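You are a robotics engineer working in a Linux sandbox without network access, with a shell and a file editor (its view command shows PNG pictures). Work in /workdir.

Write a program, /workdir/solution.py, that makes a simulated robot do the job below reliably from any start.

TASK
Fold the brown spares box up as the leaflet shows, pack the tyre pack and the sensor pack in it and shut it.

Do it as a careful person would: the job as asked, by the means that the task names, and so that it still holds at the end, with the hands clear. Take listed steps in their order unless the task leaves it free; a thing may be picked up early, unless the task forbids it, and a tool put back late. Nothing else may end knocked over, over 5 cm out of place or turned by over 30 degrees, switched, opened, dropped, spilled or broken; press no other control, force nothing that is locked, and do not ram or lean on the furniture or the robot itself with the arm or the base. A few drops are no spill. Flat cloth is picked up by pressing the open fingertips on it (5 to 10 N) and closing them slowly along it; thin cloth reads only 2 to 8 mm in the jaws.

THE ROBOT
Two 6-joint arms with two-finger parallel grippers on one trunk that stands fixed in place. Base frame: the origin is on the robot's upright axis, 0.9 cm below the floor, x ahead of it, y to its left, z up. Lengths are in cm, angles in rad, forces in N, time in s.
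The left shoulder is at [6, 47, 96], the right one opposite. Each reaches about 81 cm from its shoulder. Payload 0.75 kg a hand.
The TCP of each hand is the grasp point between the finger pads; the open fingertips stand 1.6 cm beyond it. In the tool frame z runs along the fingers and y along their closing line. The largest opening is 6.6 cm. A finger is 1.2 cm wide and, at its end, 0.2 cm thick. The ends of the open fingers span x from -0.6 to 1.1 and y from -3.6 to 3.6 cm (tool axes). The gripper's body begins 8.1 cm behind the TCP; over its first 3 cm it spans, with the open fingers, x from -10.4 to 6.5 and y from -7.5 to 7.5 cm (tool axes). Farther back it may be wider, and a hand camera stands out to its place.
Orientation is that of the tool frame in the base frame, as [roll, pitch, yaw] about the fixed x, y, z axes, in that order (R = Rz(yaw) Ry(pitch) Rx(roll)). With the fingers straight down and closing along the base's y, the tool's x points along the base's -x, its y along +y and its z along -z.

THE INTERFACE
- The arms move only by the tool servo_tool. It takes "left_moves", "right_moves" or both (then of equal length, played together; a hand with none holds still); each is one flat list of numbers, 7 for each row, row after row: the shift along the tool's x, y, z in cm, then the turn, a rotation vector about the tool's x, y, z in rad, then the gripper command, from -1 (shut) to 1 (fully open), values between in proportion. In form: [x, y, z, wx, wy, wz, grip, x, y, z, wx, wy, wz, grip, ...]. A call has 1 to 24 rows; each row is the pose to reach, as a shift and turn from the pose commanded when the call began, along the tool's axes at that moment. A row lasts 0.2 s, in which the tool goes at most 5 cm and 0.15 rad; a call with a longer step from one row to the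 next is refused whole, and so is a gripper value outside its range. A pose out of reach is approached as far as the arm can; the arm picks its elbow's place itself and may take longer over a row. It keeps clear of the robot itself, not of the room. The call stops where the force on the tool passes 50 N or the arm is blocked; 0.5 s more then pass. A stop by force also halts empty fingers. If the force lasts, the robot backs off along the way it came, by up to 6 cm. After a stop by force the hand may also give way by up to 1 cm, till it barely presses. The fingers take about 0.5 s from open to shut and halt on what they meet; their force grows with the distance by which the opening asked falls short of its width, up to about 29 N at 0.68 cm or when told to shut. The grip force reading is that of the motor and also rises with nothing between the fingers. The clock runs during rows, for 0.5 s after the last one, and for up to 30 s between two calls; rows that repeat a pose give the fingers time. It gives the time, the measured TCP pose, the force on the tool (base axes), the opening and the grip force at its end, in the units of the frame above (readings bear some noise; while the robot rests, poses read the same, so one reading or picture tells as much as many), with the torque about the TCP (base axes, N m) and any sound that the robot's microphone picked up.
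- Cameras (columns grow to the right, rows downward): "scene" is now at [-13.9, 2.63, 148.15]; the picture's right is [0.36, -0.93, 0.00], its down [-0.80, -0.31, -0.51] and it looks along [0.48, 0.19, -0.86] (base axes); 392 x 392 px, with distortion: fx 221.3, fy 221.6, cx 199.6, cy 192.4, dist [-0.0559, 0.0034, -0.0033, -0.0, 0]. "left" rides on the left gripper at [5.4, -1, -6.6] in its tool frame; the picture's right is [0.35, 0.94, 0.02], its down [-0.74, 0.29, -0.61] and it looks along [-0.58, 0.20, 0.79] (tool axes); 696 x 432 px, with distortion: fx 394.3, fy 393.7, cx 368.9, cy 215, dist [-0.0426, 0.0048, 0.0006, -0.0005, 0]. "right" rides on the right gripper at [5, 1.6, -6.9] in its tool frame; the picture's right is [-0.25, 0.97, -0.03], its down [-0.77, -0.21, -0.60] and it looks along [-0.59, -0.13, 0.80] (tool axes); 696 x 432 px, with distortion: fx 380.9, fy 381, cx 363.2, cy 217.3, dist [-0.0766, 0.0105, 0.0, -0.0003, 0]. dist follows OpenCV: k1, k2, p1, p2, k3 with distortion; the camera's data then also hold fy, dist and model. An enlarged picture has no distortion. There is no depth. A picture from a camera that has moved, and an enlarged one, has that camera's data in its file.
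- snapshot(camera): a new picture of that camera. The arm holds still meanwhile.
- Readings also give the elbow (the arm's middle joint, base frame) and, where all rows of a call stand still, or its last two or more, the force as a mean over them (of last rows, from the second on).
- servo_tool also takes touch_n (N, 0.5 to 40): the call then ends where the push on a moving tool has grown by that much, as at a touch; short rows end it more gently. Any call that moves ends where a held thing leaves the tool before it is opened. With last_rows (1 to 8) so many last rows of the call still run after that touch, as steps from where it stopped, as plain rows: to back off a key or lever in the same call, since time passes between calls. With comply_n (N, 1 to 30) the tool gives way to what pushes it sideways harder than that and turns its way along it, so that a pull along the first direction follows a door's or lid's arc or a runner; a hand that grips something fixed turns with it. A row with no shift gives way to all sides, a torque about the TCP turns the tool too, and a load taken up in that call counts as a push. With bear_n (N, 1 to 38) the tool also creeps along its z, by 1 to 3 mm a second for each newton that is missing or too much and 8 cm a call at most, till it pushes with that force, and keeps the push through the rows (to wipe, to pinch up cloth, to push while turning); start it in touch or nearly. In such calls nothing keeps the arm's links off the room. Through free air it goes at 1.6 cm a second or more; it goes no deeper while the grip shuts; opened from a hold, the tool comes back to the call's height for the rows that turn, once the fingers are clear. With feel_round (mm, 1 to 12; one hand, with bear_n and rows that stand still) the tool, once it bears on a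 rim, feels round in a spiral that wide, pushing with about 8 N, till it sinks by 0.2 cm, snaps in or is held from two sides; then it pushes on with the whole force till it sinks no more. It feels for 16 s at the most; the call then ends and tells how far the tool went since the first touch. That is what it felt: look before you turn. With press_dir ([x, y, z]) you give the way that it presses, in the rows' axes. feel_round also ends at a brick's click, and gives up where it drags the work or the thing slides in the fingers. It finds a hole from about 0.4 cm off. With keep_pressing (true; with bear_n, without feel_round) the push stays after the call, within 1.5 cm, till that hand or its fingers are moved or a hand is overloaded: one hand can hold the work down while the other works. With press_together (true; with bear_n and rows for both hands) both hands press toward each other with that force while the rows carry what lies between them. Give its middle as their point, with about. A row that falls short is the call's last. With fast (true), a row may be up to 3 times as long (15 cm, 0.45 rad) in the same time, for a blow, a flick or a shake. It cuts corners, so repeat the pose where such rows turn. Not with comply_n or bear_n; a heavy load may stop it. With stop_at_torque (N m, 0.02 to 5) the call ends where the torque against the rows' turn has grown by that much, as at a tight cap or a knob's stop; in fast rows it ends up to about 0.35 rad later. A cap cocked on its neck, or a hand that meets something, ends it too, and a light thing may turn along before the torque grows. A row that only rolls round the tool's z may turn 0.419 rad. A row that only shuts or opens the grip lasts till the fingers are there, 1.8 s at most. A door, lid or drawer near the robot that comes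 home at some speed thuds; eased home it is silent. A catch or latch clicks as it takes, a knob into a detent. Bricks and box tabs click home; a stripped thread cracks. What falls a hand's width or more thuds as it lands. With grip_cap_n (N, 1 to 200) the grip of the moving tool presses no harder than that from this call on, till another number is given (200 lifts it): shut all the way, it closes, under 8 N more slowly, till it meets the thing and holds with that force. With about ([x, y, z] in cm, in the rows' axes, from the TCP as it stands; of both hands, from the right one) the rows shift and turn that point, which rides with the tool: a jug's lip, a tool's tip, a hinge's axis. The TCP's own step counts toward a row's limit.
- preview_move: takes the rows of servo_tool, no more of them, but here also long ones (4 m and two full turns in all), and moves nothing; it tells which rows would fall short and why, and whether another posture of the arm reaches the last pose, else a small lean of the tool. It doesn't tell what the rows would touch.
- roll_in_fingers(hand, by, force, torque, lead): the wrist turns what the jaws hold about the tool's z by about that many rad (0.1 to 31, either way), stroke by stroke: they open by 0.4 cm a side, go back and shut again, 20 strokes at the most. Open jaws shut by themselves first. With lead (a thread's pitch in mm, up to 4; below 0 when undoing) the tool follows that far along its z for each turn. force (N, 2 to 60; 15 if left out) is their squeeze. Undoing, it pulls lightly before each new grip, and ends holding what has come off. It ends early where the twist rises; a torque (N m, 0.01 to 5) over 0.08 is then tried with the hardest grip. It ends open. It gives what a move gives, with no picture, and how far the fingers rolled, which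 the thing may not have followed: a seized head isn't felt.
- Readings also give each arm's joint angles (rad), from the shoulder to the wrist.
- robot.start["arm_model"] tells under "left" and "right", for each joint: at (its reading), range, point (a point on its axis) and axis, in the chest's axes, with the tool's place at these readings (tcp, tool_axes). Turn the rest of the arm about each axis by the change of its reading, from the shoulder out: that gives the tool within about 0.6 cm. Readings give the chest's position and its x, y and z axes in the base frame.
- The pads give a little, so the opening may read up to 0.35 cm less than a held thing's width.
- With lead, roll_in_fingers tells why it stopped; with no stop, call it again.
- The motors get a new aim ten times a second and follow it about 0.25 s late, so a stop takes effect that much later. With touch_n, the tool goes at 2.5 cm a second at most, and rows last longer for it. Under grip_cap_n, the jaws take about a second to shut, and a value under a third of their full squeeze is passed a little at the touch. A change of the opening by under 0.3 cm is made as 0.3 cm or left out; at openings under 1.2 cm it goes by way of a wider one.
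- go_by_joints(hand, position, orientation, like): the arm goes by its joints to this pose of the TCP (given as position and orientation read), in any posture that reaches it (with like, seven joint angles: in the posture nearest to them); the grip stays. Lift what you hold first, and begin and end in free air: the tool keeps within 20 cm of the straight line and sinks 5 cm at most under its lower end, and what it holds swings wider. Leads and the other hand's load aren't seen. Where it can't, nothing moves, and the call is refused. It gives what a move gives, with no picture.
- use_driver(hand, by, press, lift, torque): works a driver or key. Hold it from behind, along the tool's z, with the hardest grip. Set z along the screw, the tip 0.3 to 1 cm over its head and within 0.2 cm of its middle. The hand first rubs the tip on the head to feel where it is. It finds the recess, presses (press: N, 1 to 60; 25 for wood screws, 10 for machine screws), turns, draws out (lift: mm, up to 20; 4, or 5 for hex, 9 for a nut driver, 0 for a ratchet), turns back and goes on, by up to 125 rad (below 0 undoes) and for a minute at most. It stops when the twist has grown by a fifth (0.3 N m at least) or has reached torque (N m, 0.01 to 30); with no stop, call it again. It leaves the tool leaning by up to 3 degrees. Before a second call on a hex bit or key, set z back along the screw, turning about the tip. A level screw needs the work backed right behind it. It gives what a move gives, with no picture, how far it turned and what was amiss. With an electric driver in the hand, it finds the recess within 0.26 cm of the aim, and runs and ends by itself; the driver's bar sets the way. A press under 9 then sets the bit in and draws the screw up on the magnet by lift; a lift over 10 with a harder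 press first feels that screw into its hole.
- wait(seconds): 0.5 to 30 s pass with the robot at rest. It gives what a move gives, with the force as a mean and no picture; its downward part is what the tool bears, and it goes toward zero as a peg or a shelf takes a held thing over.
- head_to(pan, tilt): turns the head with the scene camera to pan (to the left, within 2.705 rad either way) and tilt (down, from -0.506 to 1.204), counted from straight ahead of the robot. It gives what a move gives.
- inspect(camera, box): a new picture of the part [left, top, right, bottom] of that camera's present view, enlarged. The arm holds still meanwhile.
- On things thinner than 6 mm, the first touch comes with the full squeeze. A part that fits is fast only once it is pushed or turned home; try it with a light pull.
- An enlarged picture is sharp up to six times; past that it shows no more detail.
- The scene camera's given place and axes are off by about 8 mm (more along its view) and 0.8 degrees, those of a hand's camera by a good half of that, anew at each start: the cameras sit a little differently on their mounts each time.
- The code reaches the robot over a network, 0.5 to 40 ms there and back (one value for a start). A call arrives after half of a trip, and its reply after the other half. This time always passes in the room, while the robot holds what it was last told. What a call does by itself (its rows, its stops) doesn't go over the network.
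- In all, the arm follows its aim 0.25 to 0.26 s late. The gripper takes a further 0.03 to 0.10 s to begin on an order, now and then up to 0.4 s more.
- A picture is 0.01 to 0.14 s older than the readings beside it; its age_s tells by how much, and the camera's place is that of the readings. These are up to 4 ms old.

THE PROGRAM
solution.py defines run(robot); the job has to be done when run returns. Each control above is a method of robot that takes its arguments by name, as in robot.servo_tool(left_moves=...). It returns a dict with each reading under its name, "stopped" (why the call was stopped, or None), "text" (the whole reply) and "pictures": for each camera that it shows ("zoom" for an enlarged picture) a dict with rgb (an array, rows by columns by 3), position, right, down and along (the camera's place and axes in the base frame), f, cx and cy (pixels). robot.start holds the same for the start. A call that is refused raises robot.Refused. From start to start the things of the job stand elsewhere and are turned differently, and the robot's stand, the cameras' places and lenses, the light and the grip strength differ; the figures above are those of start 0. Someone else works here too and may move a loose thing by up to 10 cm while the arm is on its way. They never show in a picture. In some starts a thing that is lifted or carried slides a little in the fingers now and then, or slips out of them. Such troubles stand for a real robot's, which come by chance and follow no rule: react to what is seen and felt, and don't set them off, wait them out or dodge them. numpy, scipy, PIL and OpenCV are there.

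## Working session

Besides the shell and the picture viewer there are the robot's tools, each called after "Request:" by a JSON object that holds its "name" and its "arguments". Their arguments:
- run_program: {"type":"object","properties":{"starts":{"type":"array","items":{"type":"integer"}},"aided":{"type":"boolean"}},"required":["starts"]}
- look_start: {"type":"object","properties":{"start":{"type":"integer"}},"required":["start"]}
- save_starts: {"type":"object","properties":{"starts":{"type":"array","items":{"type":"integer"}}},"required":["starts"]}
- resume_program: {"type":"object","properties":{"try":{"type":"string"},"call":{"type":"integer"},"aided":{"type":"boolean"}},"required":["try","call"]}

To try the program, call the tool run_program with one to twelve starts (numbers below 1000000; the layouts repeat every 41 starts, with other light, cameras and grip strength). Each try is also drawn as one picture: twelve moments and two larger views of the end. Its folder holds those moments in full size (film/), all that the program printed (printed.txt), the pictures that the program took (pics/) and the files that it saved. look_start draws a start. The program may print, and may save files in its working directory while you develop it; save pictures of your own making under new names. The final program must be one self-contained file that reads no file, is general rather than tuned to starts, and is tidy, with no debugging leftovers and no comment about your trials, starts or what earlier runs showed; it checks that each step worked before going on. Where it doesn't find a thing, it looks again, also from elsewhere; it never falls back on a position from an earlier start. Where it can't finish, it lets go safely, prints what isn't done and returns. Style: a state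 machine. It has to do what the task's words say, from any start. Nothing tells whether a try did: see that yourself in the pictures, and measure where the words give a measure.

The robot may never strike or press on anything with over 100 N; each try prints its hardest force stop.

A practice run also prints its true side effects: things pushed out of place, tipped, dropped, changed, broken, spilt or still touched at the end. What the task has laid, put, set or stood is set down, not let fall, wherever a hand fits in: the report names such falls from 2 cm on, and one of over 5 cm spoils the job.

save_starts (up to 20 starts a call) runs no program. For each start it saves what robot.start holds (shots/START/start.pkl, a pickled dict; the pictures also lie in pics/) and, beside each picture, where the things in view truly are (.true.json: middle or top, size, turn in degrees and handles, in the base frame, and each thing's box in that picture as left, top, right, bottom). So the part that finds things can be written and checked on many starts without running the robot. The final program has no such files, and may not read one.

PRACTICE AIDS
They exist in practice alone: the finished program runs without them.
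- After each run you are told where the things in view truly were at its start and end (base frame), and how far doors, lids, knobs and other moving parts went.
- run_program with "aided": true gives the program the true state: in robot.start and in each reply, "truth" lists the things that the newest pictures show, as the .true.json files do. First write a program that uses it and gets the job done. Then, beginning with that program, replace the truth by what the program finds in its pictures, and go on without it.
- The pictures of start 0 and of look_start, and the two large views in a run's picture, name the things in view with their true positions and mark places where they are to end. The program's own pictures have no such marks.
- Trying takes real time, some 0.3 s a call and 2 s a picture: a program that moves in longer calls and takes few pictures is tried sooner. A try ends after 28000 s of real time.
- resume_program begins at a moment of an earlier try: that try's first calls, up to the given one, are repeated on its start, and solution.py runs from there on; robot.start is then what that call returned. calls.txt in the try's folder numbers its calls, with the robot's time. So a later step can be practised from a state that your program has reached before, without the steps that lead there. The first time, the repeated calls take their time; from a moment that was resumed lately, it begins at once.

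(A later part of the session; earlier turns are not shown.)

```bash
cd /workdir; ls; ls src dev; wc src/*; cat src/h_scripts.py
```

```text
dev
out.txt
pics
runs
shots
solution.py
src
start0
dev:
L.py
a0.py
a1.py
a2.py
a3.py
a4.py
a5.py
a6.py
c1.py
ca.py
cv.py
e1.py
e2.py
e3.py
ed.py
f
fit0.py
lay.py
leaf.py
lib0.py
lib1.py
lib2.py
lint.py
mk
o
o2
p1.py
p2.py
pat
pk.py
plat.pkl
q
r.py
r_full.py
rooms.pkl
rs
s1.py
s2.py
s3.py
s4.py
s5.py
s6.py
sim.py
t1.py
t2.py
t3.py
t4.py
t5.py
u.py
v.py
x1.py
x2.py
x3.py
x4.py
x5.py
x6.py
x7.py
z_dev.py

src:
a_head.py
b_arm.py
c_box.py
d_see.py
e_room.py
f_rig.py
g_calib.py
h_scripts.py
i_plan.py
j_job.py
   119    378   3188 src/a_head.py
   170    949   7247 src/b_arm.py
   171    901   7445 src/c_box.py
   289   1742  14511 src/d_see.py
   149    788   7037 src/e_room.py
   273   1291  12298 src/f_rig.py
    95    492   4467 src/g_calib.py
   577   3445  29173 src/h_scripts.py
   206   1113   9941 src/i_plan.py
   376   1743  17558 src/j_job.py
  2425  12842 112865 total
# ---------------------------------------------------------------- the hand work, in the box frame

HOVER = 10.0
UNMOVED = Check('check_box_unmoved')


def finger(point, R, opening, toward, push=(0, 0, 0)):
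    """The key pose that has the finger on the `toward` side of the jaws at this point."""
    return Key(vec(*point) - np.sign(R[:, 1] @ toward) * R[:, 1] * opening / 2, R, opening, vec(*push))


def frontward(angle):
    return vec(0, -cosd(angle), sind(angle))


def backward(angle):
    return vec(0, cosd(angle), sind(angle))


def come_down(hand, key):
    """To a key pose from above, the last bit slowly; its push begins once the hand is there."""
    return [Fly(hand, key.raised_to(HOVER)),
            move(hand, key.raised_to(key.p[2] + 1.3), stride=2, still_rows=0),
            move(hand, key.opened(key.opening), key, stride=0.6)]


def go_up(hand, key):
    return [move(hand, key.opened(key.opening), key.raised_to(HOVER), stride=2)]


def hold_key(hand, across, along, tilt, force, heading=80, opening=0.0, bank=0):
    """Fingertips that press the card onto the table."""
    R = attitude(-heading * SIDE[hand], tilt, bank)
    return Key(vec(across, along, CARD + tip_drop(R)), R, opening, -force * EZ)


def braced(hand, keys, hold, **manner):
    """A move whose level push the other hand meets, so that the card under it doesn't slide."""
    keys = list(keys)
    return Move({hand: keys, OTHER[hand]: [hold.pushing(*-0.6 * key.push[:2], hold.push[2])
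                                           for key in keys]}, **manner)


def sprung_back(angle):
    """About where a fresh crease comes to rest after it was folded this far."""
    return 0.58 * (angle - 15)


def lid_scripts(angles, top=70, dwell=4, first_lift=28, force=7):
    """Raises the lid by the flap's edge, where the long lever lets a finger's friction suffice.

    With the lid raised, the jaws can get round every other panel.
    """
    length = LID_LENGTH + FLAP_WIDTH

    def at(point, lean, push=(0, 0, 0), opening=FULL_OPENING):
        return finger(vec(0, LID_HINGE, 0) + point, attitude(0, 0, -lean), opening, EY, push)

    def beyond(gap, height, lean=9, push=(0, 0, 0)):
        return at((0, length + gap, height), lean, push)

    def on_edge(angle):
        return at((length - 0.015 * angle) * backward(angle) + 0.05 * EZ, 9 - 0.8 * angle,
                  -force * backward(angle))

    def under_edge(angle):
        below = min(1.4, length * sind(angle) - 0.3)
        return at(length * backward(angle) - below * vec(0, 0.36, 1), 20, (0, -1.5, 0.5),
                  np.interp(angle, (15, 40), (FULL_OPENING, 2.5)))

    now = angles['lid']
    if now < 4.5:
        now, down = sprung_back(first_lift), (0, 0, -7)
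        start = beyond(0.6, HOVER)
        approach = [move('left', beyond(0.6, 1), stride=2, still_rows=0),
                    move('left', beyond(0.5, 0.05), beyond(0.5, 0.05, push=down), stride=0.3)]
        lift = [*(beyond(0, 0.05, push=(0, -part * force, -6)) for part in (0.4, 0.8, 1.2, 1.2)),
                *map(on_edge, np.linspace(0, first_lift, 15)), beyond(1, 10, 0), beyond(1, 3, 20)]
    else:
        start, approach, lift = beyond(1.5, HOVER + 3, 20), [], [beyond(1.5, HOVER, 20)]
    for tilt in (30, 40):
        hold = hold_key('right', 0, 11.3, tilt, 20, 90)
        yield [*come_down('right', hold), Fly('left', start), UNMOVED, *approach,
               braced('left', lift, hold, stride=1),
               move('left', beyond(1, max(length * sind(now) - 2, 0.4), 20),
                    *map(under_edge, np.linspace(now - 2, top, 12)), dwell=dwell),
               move('left', *map(under_edge, np.linspace(top, sprung_back(top), 4)),
                    beyond(2, HOVER, 20), beyond(2, HOVER + 7), stride=2),
               *go_up('right', hold)]


def on_lid(wall, lid, reach, inside=0.0):
    """A point `reach` along the lid and `inside` off its middle, for the back wall's and lid's angles."""
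    return (vec(0, HALF_BASE, CARD / 2) + WALL_HEIGHT * backward(wall)
            + reach * backward(wall + lid) + inside * backward(wall + lid + 90))


def jaws_on(hand, point, angle, opening=0.0, back=0.0, skew=0):
    """Jaws round a panel that rises by the angle toward the hand's end of the blank, clear of the table."""
    p = point + back * vec(0, SIDE[hand] * cosd(angle), sind(angle))
    p[2] = max(p[2], 0.6 + 0.42 * opening)
    slope = max(angle, 47 + 1.7 * opening - 4.8 * p[2])
    return Key(p, attitude(0, skew, SIDE[hand] * (slope - 90)), opening)


def go_round(hand, point, angle, depth, skew=0):
    """Brings the open jaws over a raised panel's edge, to a point that lies `depth` within it."""
    outside = jaws_on(hand, point, angle, 4.5, depth + 2, skew)
    above = outside.raised_to(max(outside.p[2] + 2, HOVER))
    return [Fly(hand, above), move(hand, above, above, outside, jaws_on(hand, point, angle, 4.5, 0, skew))]


def on_lid_end(pitch, skew, opening=0.0, back=0.0):
    return jaws_on('left', on_lid(0, pitch, LID_LENGTH - 2), pitch, opening, back, skew)


def take_lid(lid, pitch, skew):
    return [*go_round('left', on_lid(0, lid, LID_LENGTH - 2), lid, FLAP_WIDTH + 2, skew),
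            move('left', on_lid_end(pitch, skew, 1.3), on_lid_end(pitch, skew), still_rows=3)]


def leave_lid(pitch, skew):
    return [move('left', *[on_lid_end(pitch, skew, 4)] * 3, on_lid_end(pitch, skew, 4, FLAP_WIDTH + 5))]


def tipping_script(hold, lid, pivot, axis, top, pitch=27, skew=0, force=0):
    """Breaks the crease of a panel that the right hand holds flat: the left turns the rest, by the lid."""
    def tipped(angle):
        return on_lid_end(pitch, skew).placed(Frame.hinged(pivot + CARD / 2 * EZ, axis, angle))

    eased = sprung_back(top) + 8
    return [*come_down('right', hold), UNMOVED, *take_lid(lid, pitch, skew),
            move('left', *(tipped(part * top).pushing(0, 0, -part * force) for part in np.linspace(0, 1, 12)),
                 dwell=4),
            move('left', *map(tipped, np.linspace(top, eased, 4))), *go_up('right', hold),
            move('left', *map(tipped, np.linspace(eased, 0, 6)), still_rows=0), *leave_lid(pitch, skew)]


def side_lift_scripts(side, angles):
    s = ACROSS[side]
    for skew, heading, tilt in itertools.product((0, 18 * s), (90, 75, 105), (30, 42)):
        hold = hold_key('right', 11.4 * s, -4, tilt, 18, heading, bank=10 * s)
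        yield tipping_script(hold, angles['lid'], HALF_BASE * s * EX, s * EY, 63, skew=skew, force=5)


def front_lift_scripts(angles):
    for pitch in (27, 20):
        yield tipping_script(hold_key('right', 0, -11.7, 35, 18, 90), angles['lid'], -HALF_BASE * EY, EX,
                             45, pitch)


def press_lid(hand, hold, lid):
    """The steps that press the raised lid flat, and those that let it up again."""
    arc = [replace(hold.opened(hold.opening), p=Frame.hinged(LID_HINGE * EY, EX, angle)(hold.p))
           for angle in np.linspace(lid + 20, 0, 5)]
    return ([Fly(hand, arc[0].raised_to(HOVER)), UNMOVED, move(hand, *arc, hold)],
            [move(hand, *arc[::-1], arc[0].raised_to(HOVER))])


def crease_moves(hand, hold, s, hinge, along, twist, tilt, width, now, top, dwell):
    """Folds a raised panel over a crease that runs along v, with the pad of the outer finger."""
    h = SIDE[hand]
    R = attitude(-h * (90 - s * twist), tilt, -s * h * (5 + twist / 4))

    def at(out, up, inward=0.0, lift=0.0):
        return finger((s * (hinge + out), along, up + tip_drop(R)), R, FULL_OPENING, s * EX,
                      (-s * inward, 0, lift))

    def on_face(angle, push):
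        out, up = vec(cosd(angle), sind(angle)) * (width if angle < 90 else width - 1.35)
        up = max(0.25 + up - 0.15 * cosd(angle) - 1.35 * (angle < 90), 0.15)
        return at(out + 0.15 * sind(angle), up, push * sind(max(angle, 90)), push * cosd(max(angle, 60)))

    def beside(angle):
        return at(width * cosd(angle) + 2.2, max(width * sind(angle) - 1.35, 0.4))

    rest = sprung_back(top)
    return [Fly(hand, beside(now).raised_to(HOVER + 3)),
            move(hand, beside(now).raised_to(HOVER), beside(now)),
            braced(hand, (on_face(angle, np.interp(angle, (20, 40, 125, 135), (6, 3.5, 3.5, 6.5)))
                          for angle in (now, *np.linspace(now, top, 20))), hold, dwell=dwell),
            move(hand, *(on_face(angle, 2) for angle in np.linspace(top, rest, 5)),
                 beside(rest), beside(rest).raised_to(HOVER))]


def side_scripts(side, angles, top=152, dwell=12):
    s = ACROSS[side]
    for twist, tilt, hand in itertools.product((0, 12, 24), (33, 42), ('right', 'left')):
        hold = hold_key(OTHER[hand], -4 * s, -1.5 * SIDE[hand], 32, 21, 90)
        yield [*come_down(OTHER[hand], hold), UNMOVED,
               *crease_moves(hand, hold, s, HALF_BASE, 2.5 * SIDE[hand], twist, tilt, SIDE_HEIGHT,
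                             angles[f'{side} side'], top, dwell),
               *go_up(OTHER[hand], hold)]


def wing_lift_scripts(side, angles, top=65):
    """For a wing that has stayed flat: the left jaws take it by its faces and turn it up."""
    s, lid = ACROSS[side], angles['lid']

    def on_wing(pitch):
        return on_lid(0, pitch, LID_LENGTH - 4) + s * (HALF_LID + 2.4) * EX

    def turned(pitch, angle, opening=0.0, back=0.0):
        return jaws_on('left', on_wing(pitch), pitch, opening, back).placed(
            Frame.hinged(on_lid(0, pitch, 0) + s * HALF_LID * EX, -s * backward(pitch), angle))

    for pitch in (36, 44, 30):
        yield held_by_front([
            *go_round('left', on_wing(lid), lid, 3),
            move('left', turned(pitch, 0, 4.5), turned(pitch, 0, 1.3), turned(pitch, 0), still_rows=3),
            move('left', *(turned(pitch, angle) for angle in np.linspace(0, top, 12)), dwell=4),
            move('left', *[turned(pitch, top / 2, 3)] * 3, turned(pitch, top / 2, 3, 12))])


def wing_scripts(side, angles, top=158, dwell=8):
    s = ACROSS[side]
    for twist, (tilt, hold_tilt) in itertools.product((0, 12, 24), ((32, 31), (24, 40))):
        hold = hold_key('right', -4 * s, 17, hold_tilt, 22)
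        down, up = press_lid('right', hold, angles['lid'])
        yield [*down, *crease_moves('left', hold, s, HALF_LID, 22, twist, tilt, WING_WIDTH,
                                    angles[f'{side} wing'], top, dwell), *up]


def led_by_flap(angles, way, dwell, way_back, pull=7):
    """The left jaws clamp the flap by its faces and lead it through angles of back wall, lid and flap.

    They pull along the lid, so that the back wall rises rather than the lid's softer crease folds.
    """
    def on_flap(wall, lid, flap):
        return on_lid(wall, lid, LID_LENGTH) + 1.2 * backward(wall + lid + flap), wall + lid + flap

    def clamping(station, opening=0.0, back=0.0):
        return jaws_on('left', *on_flap(*station), opening, back)

    def leading(*stations):
        return [clamping(station).pushing(*pull * backward(station[:2].sum()))
                for a, b in zip(stations, stations[1:]) for station in np.linspace(a, b, 7)[1:]]

    now, rest = [angles[name] for name in ('back wall', 'lid', 'flap')], way_back[-1]
    return [*go_round('left', *on_flap(*now), FLAP_WIDTH - 1),
            move('left', clamping(now, 2.5), clamping(now, 1.3), clamping(now), still_rows=3),
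            move('left', *leading(now, *way), dwell=dwell),
            move('left', *leading(way[-1], *way_back), clamping(rest), clamping(rest),
                 *[clamping(rest, 3.5)] * 3, clamping(rest, 3.5, 6))]


def back_lift_scripts(angles, dwell=12):
    hold, flap = hold_key('right', 0, 1, 0, 20, 0, bank=15), angles['flap']
    for top in (72, 65):
        yield [*come_down('right', hold), UNMOVED,
               *led_by_flap(angles, [(top, 22, flap)], dwell, [(sprung_back(top), 26, flap)]),
               *go_up('right', hold)]


def flap_scripts(angles, top=114, dwell=0.5):
    rest = sprung_back(top)
    yield held_by_front(led_by_flap(angles, [(18, 8, angles['flap'] + 40), (18, 8, top)], dwell,
                                    [(20, 12, rest + 20), (22, 20, rest)]))


def ear_scripts(side, end, angles, top=150, dwell=8):
    """A finger swings an ear in, round the standing side's end.

    It leans so that its tip always leads: a push higher up would tip the side and jam the ear.
    """
    s, e, side_angle = ACROSS[side], ALONG[end], angles[f'{side} side']
    hand = 'left' if end == 'back' else 'right'
    inward = vec(-s * sind(side_angle), 0, cosd(side_angle))
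    hinge = vec(s * (HALF_BASE + cosd(side_angle)), e * EAR_HINGE, 0.2 + sind(side_angle))
    start = min(angles[f'{side} {end} ear'], 75) - 12
    for twist, (tilt, hold_tilt, hold_along) in itertools.product((0, 12, 24), ((35, 34, 2.7), (41, 41, 1))):
        def at(angle, gap, opening, force=0.0):
            behind = sind(angle) * e * EY - cosd(angle) * inward
            lead = np.interp(angle, (50, 100, 125, 150), (8 + twist / 4, 0, -12, -27))
            return finger(hinge + 5 * (cosd(angle) * e * EY + sind(angle) * inward) + gap * behind,
                          attitude(-e * (90 - s * twist), tilt, -s * e * lead), opening, s * EX,
                          -force * behind)

        hold, first = hold_key(OTHER[hand], 0, -hold_along * e, hold_tilt, 15), at(start, 0.8, 5)
        moves = [Fly(hand, first.raised_to(HOVER)), UNMOVED,
                 move(hand, first.raised_to(8), first.raised_to(7), first, still_rows=0),
                 move(hand, *(at(angle, 0.4, np.interp(angle, (60, 90, 105, 125), (5, 2.5, 2.5, 0)), 1.2)
                              for angle in np.linspace(start, top, 16)), dwell=dwell),
                 move(hand, *(at(angle, 0.8, 0) for angle in np.linspace(top - 10, 60, 6)),
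                      at(60, 1, 0).raised_to(HOVER))]
        if end == 'back' and angles['front wall'] > 60:
            yield held_by_front(moves)
        else:
            yield [*come_down(OTHER[hand], hold), *moves, *go_up(OTHER[hand], hold)]


def on_front(wall, top_crease, inner_crease, reach, gap=0.0):
    """A point on the inner wall, `gap` off its outer face, for these angles of the front's creases."""
< truncated lines 386-387 >
...HT * frontward(wall)
            + WALL_TOP * frontward(wall + top_crease) + reach * frontward(inner)
            + gap * frontward(inner - 90))


def on_front_wall(wall, reach, gap=0.0):
    return vec(0, -HALF_BASE, CARD / 2) + reach * frontward(wall) + gap * frontward(wall - 90)


def front_finger(point, push=(0, 0, 0), lean=8, opening=FULL_OPENING):
    """Jaws that close along v, with the finger nearer the front at this point."""
    return finger(point, attitude(0, 0, lean), opening, -EY, push)


def spanning(front, back, push=(0, 0, 0)):
    """Jaws that close along v, with a fingertip at each of two points."""
    span = vec(*back) - front
    return front_finger(front, push, bearing(span[1:]), norm(span))


def front_scripts(angles, wall_top=58, top=112):
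    """Clamps the inner wall and the narrow wall top in the jaws, and breaks the two creases below them.

    The first hold stays well short of the wall top's crease. Bent square and pressed on the table,
    the front wall then stops the fingertips just at it, for the second hold.
    """
    def on_top(wall, fold, short=0.45):
        return on_front_wall(wall, WALL_HEIGHT) + short * frontward(wall + fold), wall + fold

    def first(wall, fold, opening=0.0):
        return jaws_on('right', *on_top(wall, fold), opening)

    def second(wall, fold, opening=0.0, short=0.25):
        return Key(on_top(wall, fold, short)[0], attitude(0, 0, 90 - wall - fold), opening)

    def bending(clamp, *stations):
        return [clamp(wall, fold).pushing(*np.interp(fold - wall, (20, 80), (0, -9)) * frontward(wall + 30))
                for a, b in zip(stations, stations[1:]) for wall, fold in np.linspace(a, b, 7)[1:]]

    now, rest = angles['wall top'] + angles['inner wall'], (32, 66)
    seating = [second(0, 90, opening).pushing(0, 0, -2) for opening in (0, 1.3, 1.3, 1.3, 1.3, 0)]
    for tilt in (25, 35):
        hold = hold_key('left', 0, 11.5, tilt, 20, 90, 5)
        yield [*come_down('left', hold), UNMOVED,
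               *go_round('right', *on_top(angles['front wall'], now), INNER_WALL + 1),
               move('right', *(first(42, now, opening) for opening in (3, 1.3, 0)), still_rows=3),
               braced('right', bending(first, (42, now), (45, 40), (2, 88)), hold),
               braced('right', seating, hold, still_rows=4),
               braced('right', bending(second, (0, 90), (10, top)), hold, dwell=4),
               braced('right', bending(second, (10, top), (wall_top, 60), rest), hold),
               move('right', *[second(*rest, 3)] * 3, second(*rest, 3, 9)),
               *go_up('left', hold)]


def roll_scripts(angles):
    """Stands the front wall up with one finger and rolls the inner wall over with the other."""
    def wedge(point, lean, push=(0, 0, 0)):
        return front_finger(point, push, lean, 0)

    def raising(angle, lean, opening, reach):
        return front_finger(on_front_wall(angle, reach, 0.25), 4 * frontward(angle + 90), lean, opening)

    def rolling(angle, along, push, reach=2.8):
        top_crease = min(0.9 * angle, 88)
        return spanning((0, along, 2.7), on_front(87, top_crease, angle - top_crease, reach, 0.2),
                        (0, *push))

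    keys = [rolling(75, -9.1, (3, -0.5)), rolling(103, -9.1, (2, -2)), rolling(50, -9.05, (4, 0)),
            rolling(75, -9.1, (3, -0.5)), rolling(90, -9.1, (3, -1.5)),
            rolling(105, -9.1, (2, -2), 3), rolling(120, -9.2, (1.5, -2.5), 3.2),
            spanning((0, -9.2, 2.5), (0, -5.2, 2.7), (0, 1, -3))]
    moves = [
        Fly('right', wedge((0, -20, HOVER), 42)), UNMOVED,
        move('right', wedge((0, -19, 8), 42), wedge((0, -17, 2), 42)),
        move('right', wedge((0, -16, 0.9), 42), wedge((0, -13.8, 0.8), 42, (0, 1, 1))),
        move('right', *(wedge(on_front_wall(angle, 5.05 - 0.03 * angle), 39.5 + 0.22 * angle,
                              3 * frontward(angle + 90)) for angle in range(16, 67, 10))),
        move('right', *(raising(66, 54, opening, 3) for opening in range(1, 6))),
        move('right', raising(76, 54, 5, 2.8), raising(85, 52, 5, 2.6)),
        *(move('right', key) for key in keys)]
    for tilt in (40, 44):
        hold = hold_key('left', 0, 2.3, tilt, 22)
        yield [*come_down('left', hold), *moves, *pinching_front(hold), *go_up('left', hold)]


def astride_front(height, opening, tilt=0):
    return Key(vec(0, -8.3, height), attitude(0, tilt), opening)


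def pinching_front(hold):
    """Closes the rolled wall and strokes it down with an ever lighter grip, to seat the tabs in their slots.

    The jaws close uphill on its lower edge, which lifts the tabs: they would jam on the base.
    """
    def closing(opening, push=(0, 0, 0)):
        return front_finger((0, -9.7, 1.5), push, -13, opening)

    pinch = astride_front(1.3, 0)
    return [move('right', closing(4.6, (0, 0, -2)), closing(3.8)),
            braced('right', [closing(2.4, (0, -5, 0)), replace(closing(2, (0, -10, 0)), opening=1.2)], hold,
                   still_rows=4),
            braced('right', [pinch.opened(1.2).pushing(0, -5, 0), pinch], hold, still_rows=3),
            *(move('right', pinch.pushing(0, 0, -20), grip=grip, still_rows=3, unless_clicked=True)
              for grip in (15, 10, 7, 4)),
            move('right', pinch, *[pinch.opened(2)] * 2, astride_front(2.8, 3), astride_front(7, 3),
                 front_finger((0, -15, HOVER), opening=3), stride=2, grip=4)]


def lock_scripts(angles):
    """For tabs that haven't clicked: pinches the rolled wall again, and presses on its top."""
    for heading, tilt in itertools.product((90, -90, 50), (40, 44)):
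        hold = hold_key('left', 0, 2.3, tilt, 22)
        on_top = Key(vec(0, -8.05, WALL_HEIGHT + CARD), attitude(heading, 0), 0, -24 * EZ)
        yield [*come_down('left', hold), Fly('right', astride_front(HOVER, 5)), UNMOVED,
               move('right', astride_front(HOVER, 5), astride_front(2, 5)), *pinching_front(hold),
               *go_up('left', hold), Fly('left', hold_key('left', 0, 14, tilt, 0).raised_to(HOVER + 5)),
               *come_down('right', on_top), move('right', on_top, still_rows=3), *go_up('right', on_top)]


def take_front(height, tilt=0):
    return [Fly('right', astride_front(HOVER, 3.5, tilt)), UNMOVED,
            move('right', astride_front(HOVER, 3.5, tilt), astride_front(height, 3.5, tilt)),
            move('right', astride_front(height, 0, tilt), still_rows=3), Check('check_wall_held')]


def leave_front(key):
    return [move('right', key, *[key.opened(3)] * 3, key.opened(3).raised_to(HOVER), stride=2)]


def held_by_front(moves):
    hold = astride_front(2, 0)
    return [*take_front(2), move('right', hold.pushing(0, 3, -10)), *moves, *leave_front(hold)]


def from_behind(point, tilt, opening=0.0):
    return Key(vec(*point), attitude(-90, tilt), opening)


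def back_wall_scripts(angles, dwell=25):
    """Reaches under the lid, slides down it and stands the back wall upright, to crease it."""
    way_in = [from_behind((0, 36, 20), 45), from_behind((0, 33, 11), 70), from_behind((0, 24, 8.3), 85)]
    yield held_by_front([
        Fly('left', way_in[0]), move('left', *way_in, stride=2, swing=7),
        move('left', from_behind((0, 18, 8), 85), from_behind((0, 12.5, 4.4), 68),
             from_behind((0, 8.7, 4.4), 65), dwell=dwell),
        move('left', from_behind((0, 12.5, 4.6), 68), *way_in[::-1], stride=2, swing=7)])


def shut_scripts(angles):
    """One hand brings the lid over; the other, astride the flap's crease, tucks the flap in."""
    def pushing_lid(wall, lid, reach, tilt):
        return from_behind(on_lid(wall, lid, reach, -0.35), tilt)

    def on_top(lid):
        return on_lid(90, lid, 12.8, -0.15)

    def tucking(lid, flap, push=(0, 0, 0), above=0.0):
        on_flap = (on_lid(90, lid, LID_LENGTH) + 2.7 * backward(90 + lid + flap)
                   + 0.15 * backward(lid + flap))
        return spanning(on_flap + above * EZ, on_top(lid) + above * EZ, push)

    def from_front(along, height, tilt, opening, heading=90):
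        return Key(vec(0, along, height), attitude(heading, tilt), opening)

    back_stop = from_behind((0, 9, 4.3), 65, 6)
    home = spanning((0, -10.2, 5.7), on_top(89.5), (0, 0, -3))
    yield [
        Fly('right', from_front(-14, HOVER, 45, 0)), Fly('left', from_behind((0, 30, 18), 45)), UNMOVED,
        move('right', from_front(-11, 4.3, 65, 6), from_front(-9, 4.3, 65, 6), stride=2.5, swing=7),
        move('left', from_behind((0, 26, 10), 70), from_behind((0, 17, 8.3), 76), stride=2, swing=7),
        move('left', pushing_lid(50, 25, 4.5, 76), pushing_lid(70, 35, 4, 74), pushing_lid(90, 48, 4, 68),
             pushing_lid(90, 56, 4, 64), pushing_lid(90, 62, 6, 62), stride=1),
        move('right', from_front(-13, 5, 60, 5.6), from_front(-14, 16, 25, 5.6, 60),
             tucking(60, 55, above=3.5), stride=2.5, swing=7),
        move('right', tucking(60, 55), tucking(65, 55), tucking(69, 55, (0, 0, -1))),
        move('left', from_behind((0, 4, 11), 65), from_behind((0, 12, 10), 65, 5),
             from_behind((0, 11, 4.3), 65, 6), back_stop),
        Move({'right': [tucking(69, 70, (0, 1, -1)), tucking(69, 85, (0, 1, -1)),
                        tucking(69, 104, (0, 2.5, -1))], 'left': [back_stop.pushing(0, -2, 0)]}),
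        *(move('right', tucking(lid, 103, (0, 2.5, -1))) for lid in (73, 76, 78.5)),
        move('right', spanning((0, -9.3, 6.6), on_top(79.5), (0, 0, -2)),
             spanning((0, -10, 6.3), on_top(85), (0, 0, -3)), home, dwell=5),
        move('left', from_behind((0, 13, 5), 65, 6), from_behind((0, 16, HOVER), 55, 6)),
        *go_up('right', home)]


# ---------------------------------------------------------------- moving things, in the base frame

PACK_GRIP = 6
PACK_SEATS = {'tyre pack': Frame.level(-2.5, 0, CARD, 90), 'sensor pack': Frame.level(3.3, 0, CARD, 90)}
OVER_CARD, OVER_WALLS = 0.7, 6.8


def way_between(start, end, count):
    change = start.change_to(end)
    return [start.nudged(part * change) for part in np.linspace(0, 1, count)]


def dragged(press, places):
    keys = [press.placed(place) for place in places]
    travel = keys[-1].p - keys[0].p
    return [key.pushing(*key.push + 0.5 * norm(key.push) * travel / max(norm(travel), 2)) for key in keys]


def base_slide_scripts(box, goal, force=14):
    """The open fingertips of one hand press on the base and take the blank along."""
    along = 0 if any(box.angles[f'{side} back ear'] > 20 for side in ACROSS) else 6
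    places = way_between(box.place, goal, 6)
    for hand, heading, tilt in itertools.product(SIDE, (80, 100, 55), (15, 30, 42)):
        press = hold_key(hand, 0, along, tilt, force, heading, FULL_OPENING)
        yield [*placed(come_down(hand, press), box.place), UNMOVED,
               move(hand, *dragged(press, places), stride=0.6, swing=2, bearing=force - 2),
               *placed(go_up(hand, press), goal)]


def gap_slide_scripts(box, goal, force=6):
    """For fingers that slip on the flat blank: one catches in a slot, one in the slit by a back ear."""
    def short_of_gap(hand, gap, lead, tilt):
        outward = -SIDE[hand] * (bearing(places[2](gap) - shoulder(hand)) - places[2].yaw)
        R = attitude(-SIDE[hand] * np.clip(outward, 30, 110), tilt, 6 * SIDE[hand] * np.sign(gap[0]))
        ahead, over_corner = np.sign(box.place.local(places[1](gap)) - gap), 0.45 * np.sign(R[2, 0]) * R[:, 0]
        return finger(gap - ahead * lead + over_corner, R, FULL_OPENING, -EZ, -force * EZ)

    places = way_between(box.place, goal, 6)
    for tilt, slit_side, slot_side in itertools.product((24, 34, 43), (1, -1), (-1, 1)):
        left = short_of_gap('left', SLIT * (slit_side, 1, 1), (0.5, 1.5, 0), tilt)
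        right = short_of_gap('right', SLOT * (slot_side, 1, 1), (0.8, 0.5, 0), tilt)
        yield [*placed(come_down('left', left) + come_down('right', right), box.place), UNMOVED,
               Move({'left': dragged(left, places), 'right': dragged(right, places)},
                    stride=0.5, swing=2, bearing=force - 2),
               *placed(go_up('left', left) + go_up('right', right), goal)]


def lid_slide_scripts(box, goal):
    """The left jaws take the raised lid by its faces and lead the blank."""
    for pitch, skew in itertools.product((32, 24), (0, 18, -18)):
        hold = on_lid_end(pitch, skew)
        yield [UNMOVED, *placed(take_lid(box.angles['lid'], pitch, skew), box.place),
               move('left', *map(hold.placed, way_between(box.place, goal, 6)), stride=0.8, swing=1.5),
               *placed(leave_lid(pitch, skew), goal)]


def tray_slide_scripts(box, goal):
    for tilt in (0, 15, -15):
        hold = astride_front(3, 0, tilt)
        yield [*placed(take_front(3, tilt), box.place),
               move('right', *map(hold.placed, way_between(box.place, goal, 6)), stride=1, swing=2),
               *placed(leave_front(hold), goal)]


def pack_push_scripts(pack, spot):
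    """Two fingertips push a pack along the table."""
    way = Frame(pack.place.p, turn(EZ, bearing(spot - pack.place.p)))
    start, end = way.local(pack.corners())[:, 0].min() - 1.8, way.local(spot)[0] - 3.5
    for aside, hand, tilt, heading in itertools.product(
            (0, 30, -30, 55, -55), ('right', 'left'), (10, 28, 45), (0, 180)):
        first, last = (Key(vec(reach, 0, 1), attitude(heading + aside, tilt), 3.2) for reach in (start, end))
        yield placed([*come_down(hand, first), move(hand, last, stride=1),
                      *go_up(hand, replace(last, p=last.p - EX))], way)


def carrying_scripts(pack, seat, lift):
    """Takes a pack across its width, carries it this high and sets it down on a seat."""
    holds = [(tilt, 0) for tilt in (22, 10, 0, 32)]
    if lift < OVER_WALLS:
        holds += [(40, 0), (-45, 0), (45, pack.size[0] / 2 - 2)]
    for laid, (tilt, short), taken in itertools.product((0, 180), holds, (0, 180)):
        def over(place, heading, height, opening=0.0):
            return Key(vec(-short * cosd(heading), 0, 0.55 + height), attitude(heading, tilt),
                       opening).placed(place)

        start, end = partial(over, pack.place, taken), partial(over, seat, laid)
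        loose, holding = pack.size[1] + 1.1, dict(grip=PACK_GRIP, carrying=True)
        yield [Fly('right', start(HOVER)), move('right', start(4, FULL_OPENING), stride=2),
               Check('check_pack_unmoved'), move('right', start(0, FULL_OPENING), stride=1),
               move('right', start(0), still_rows=7, grip=PACK_GRIP), Check('check_pack_held'),
               move('right', start(min(lift, 1.5)), stride=1, **holding),
               move('right', *(start(lift).toward(end(lift), part) for part in np.linspace(0, 1, 5)),
                    stride=3, swing=8, **holding),
               move('right', end(0), **holding),
               move('right', *[end(0, loose)] * 3, end(HOVER, loose), stride=2)]
```

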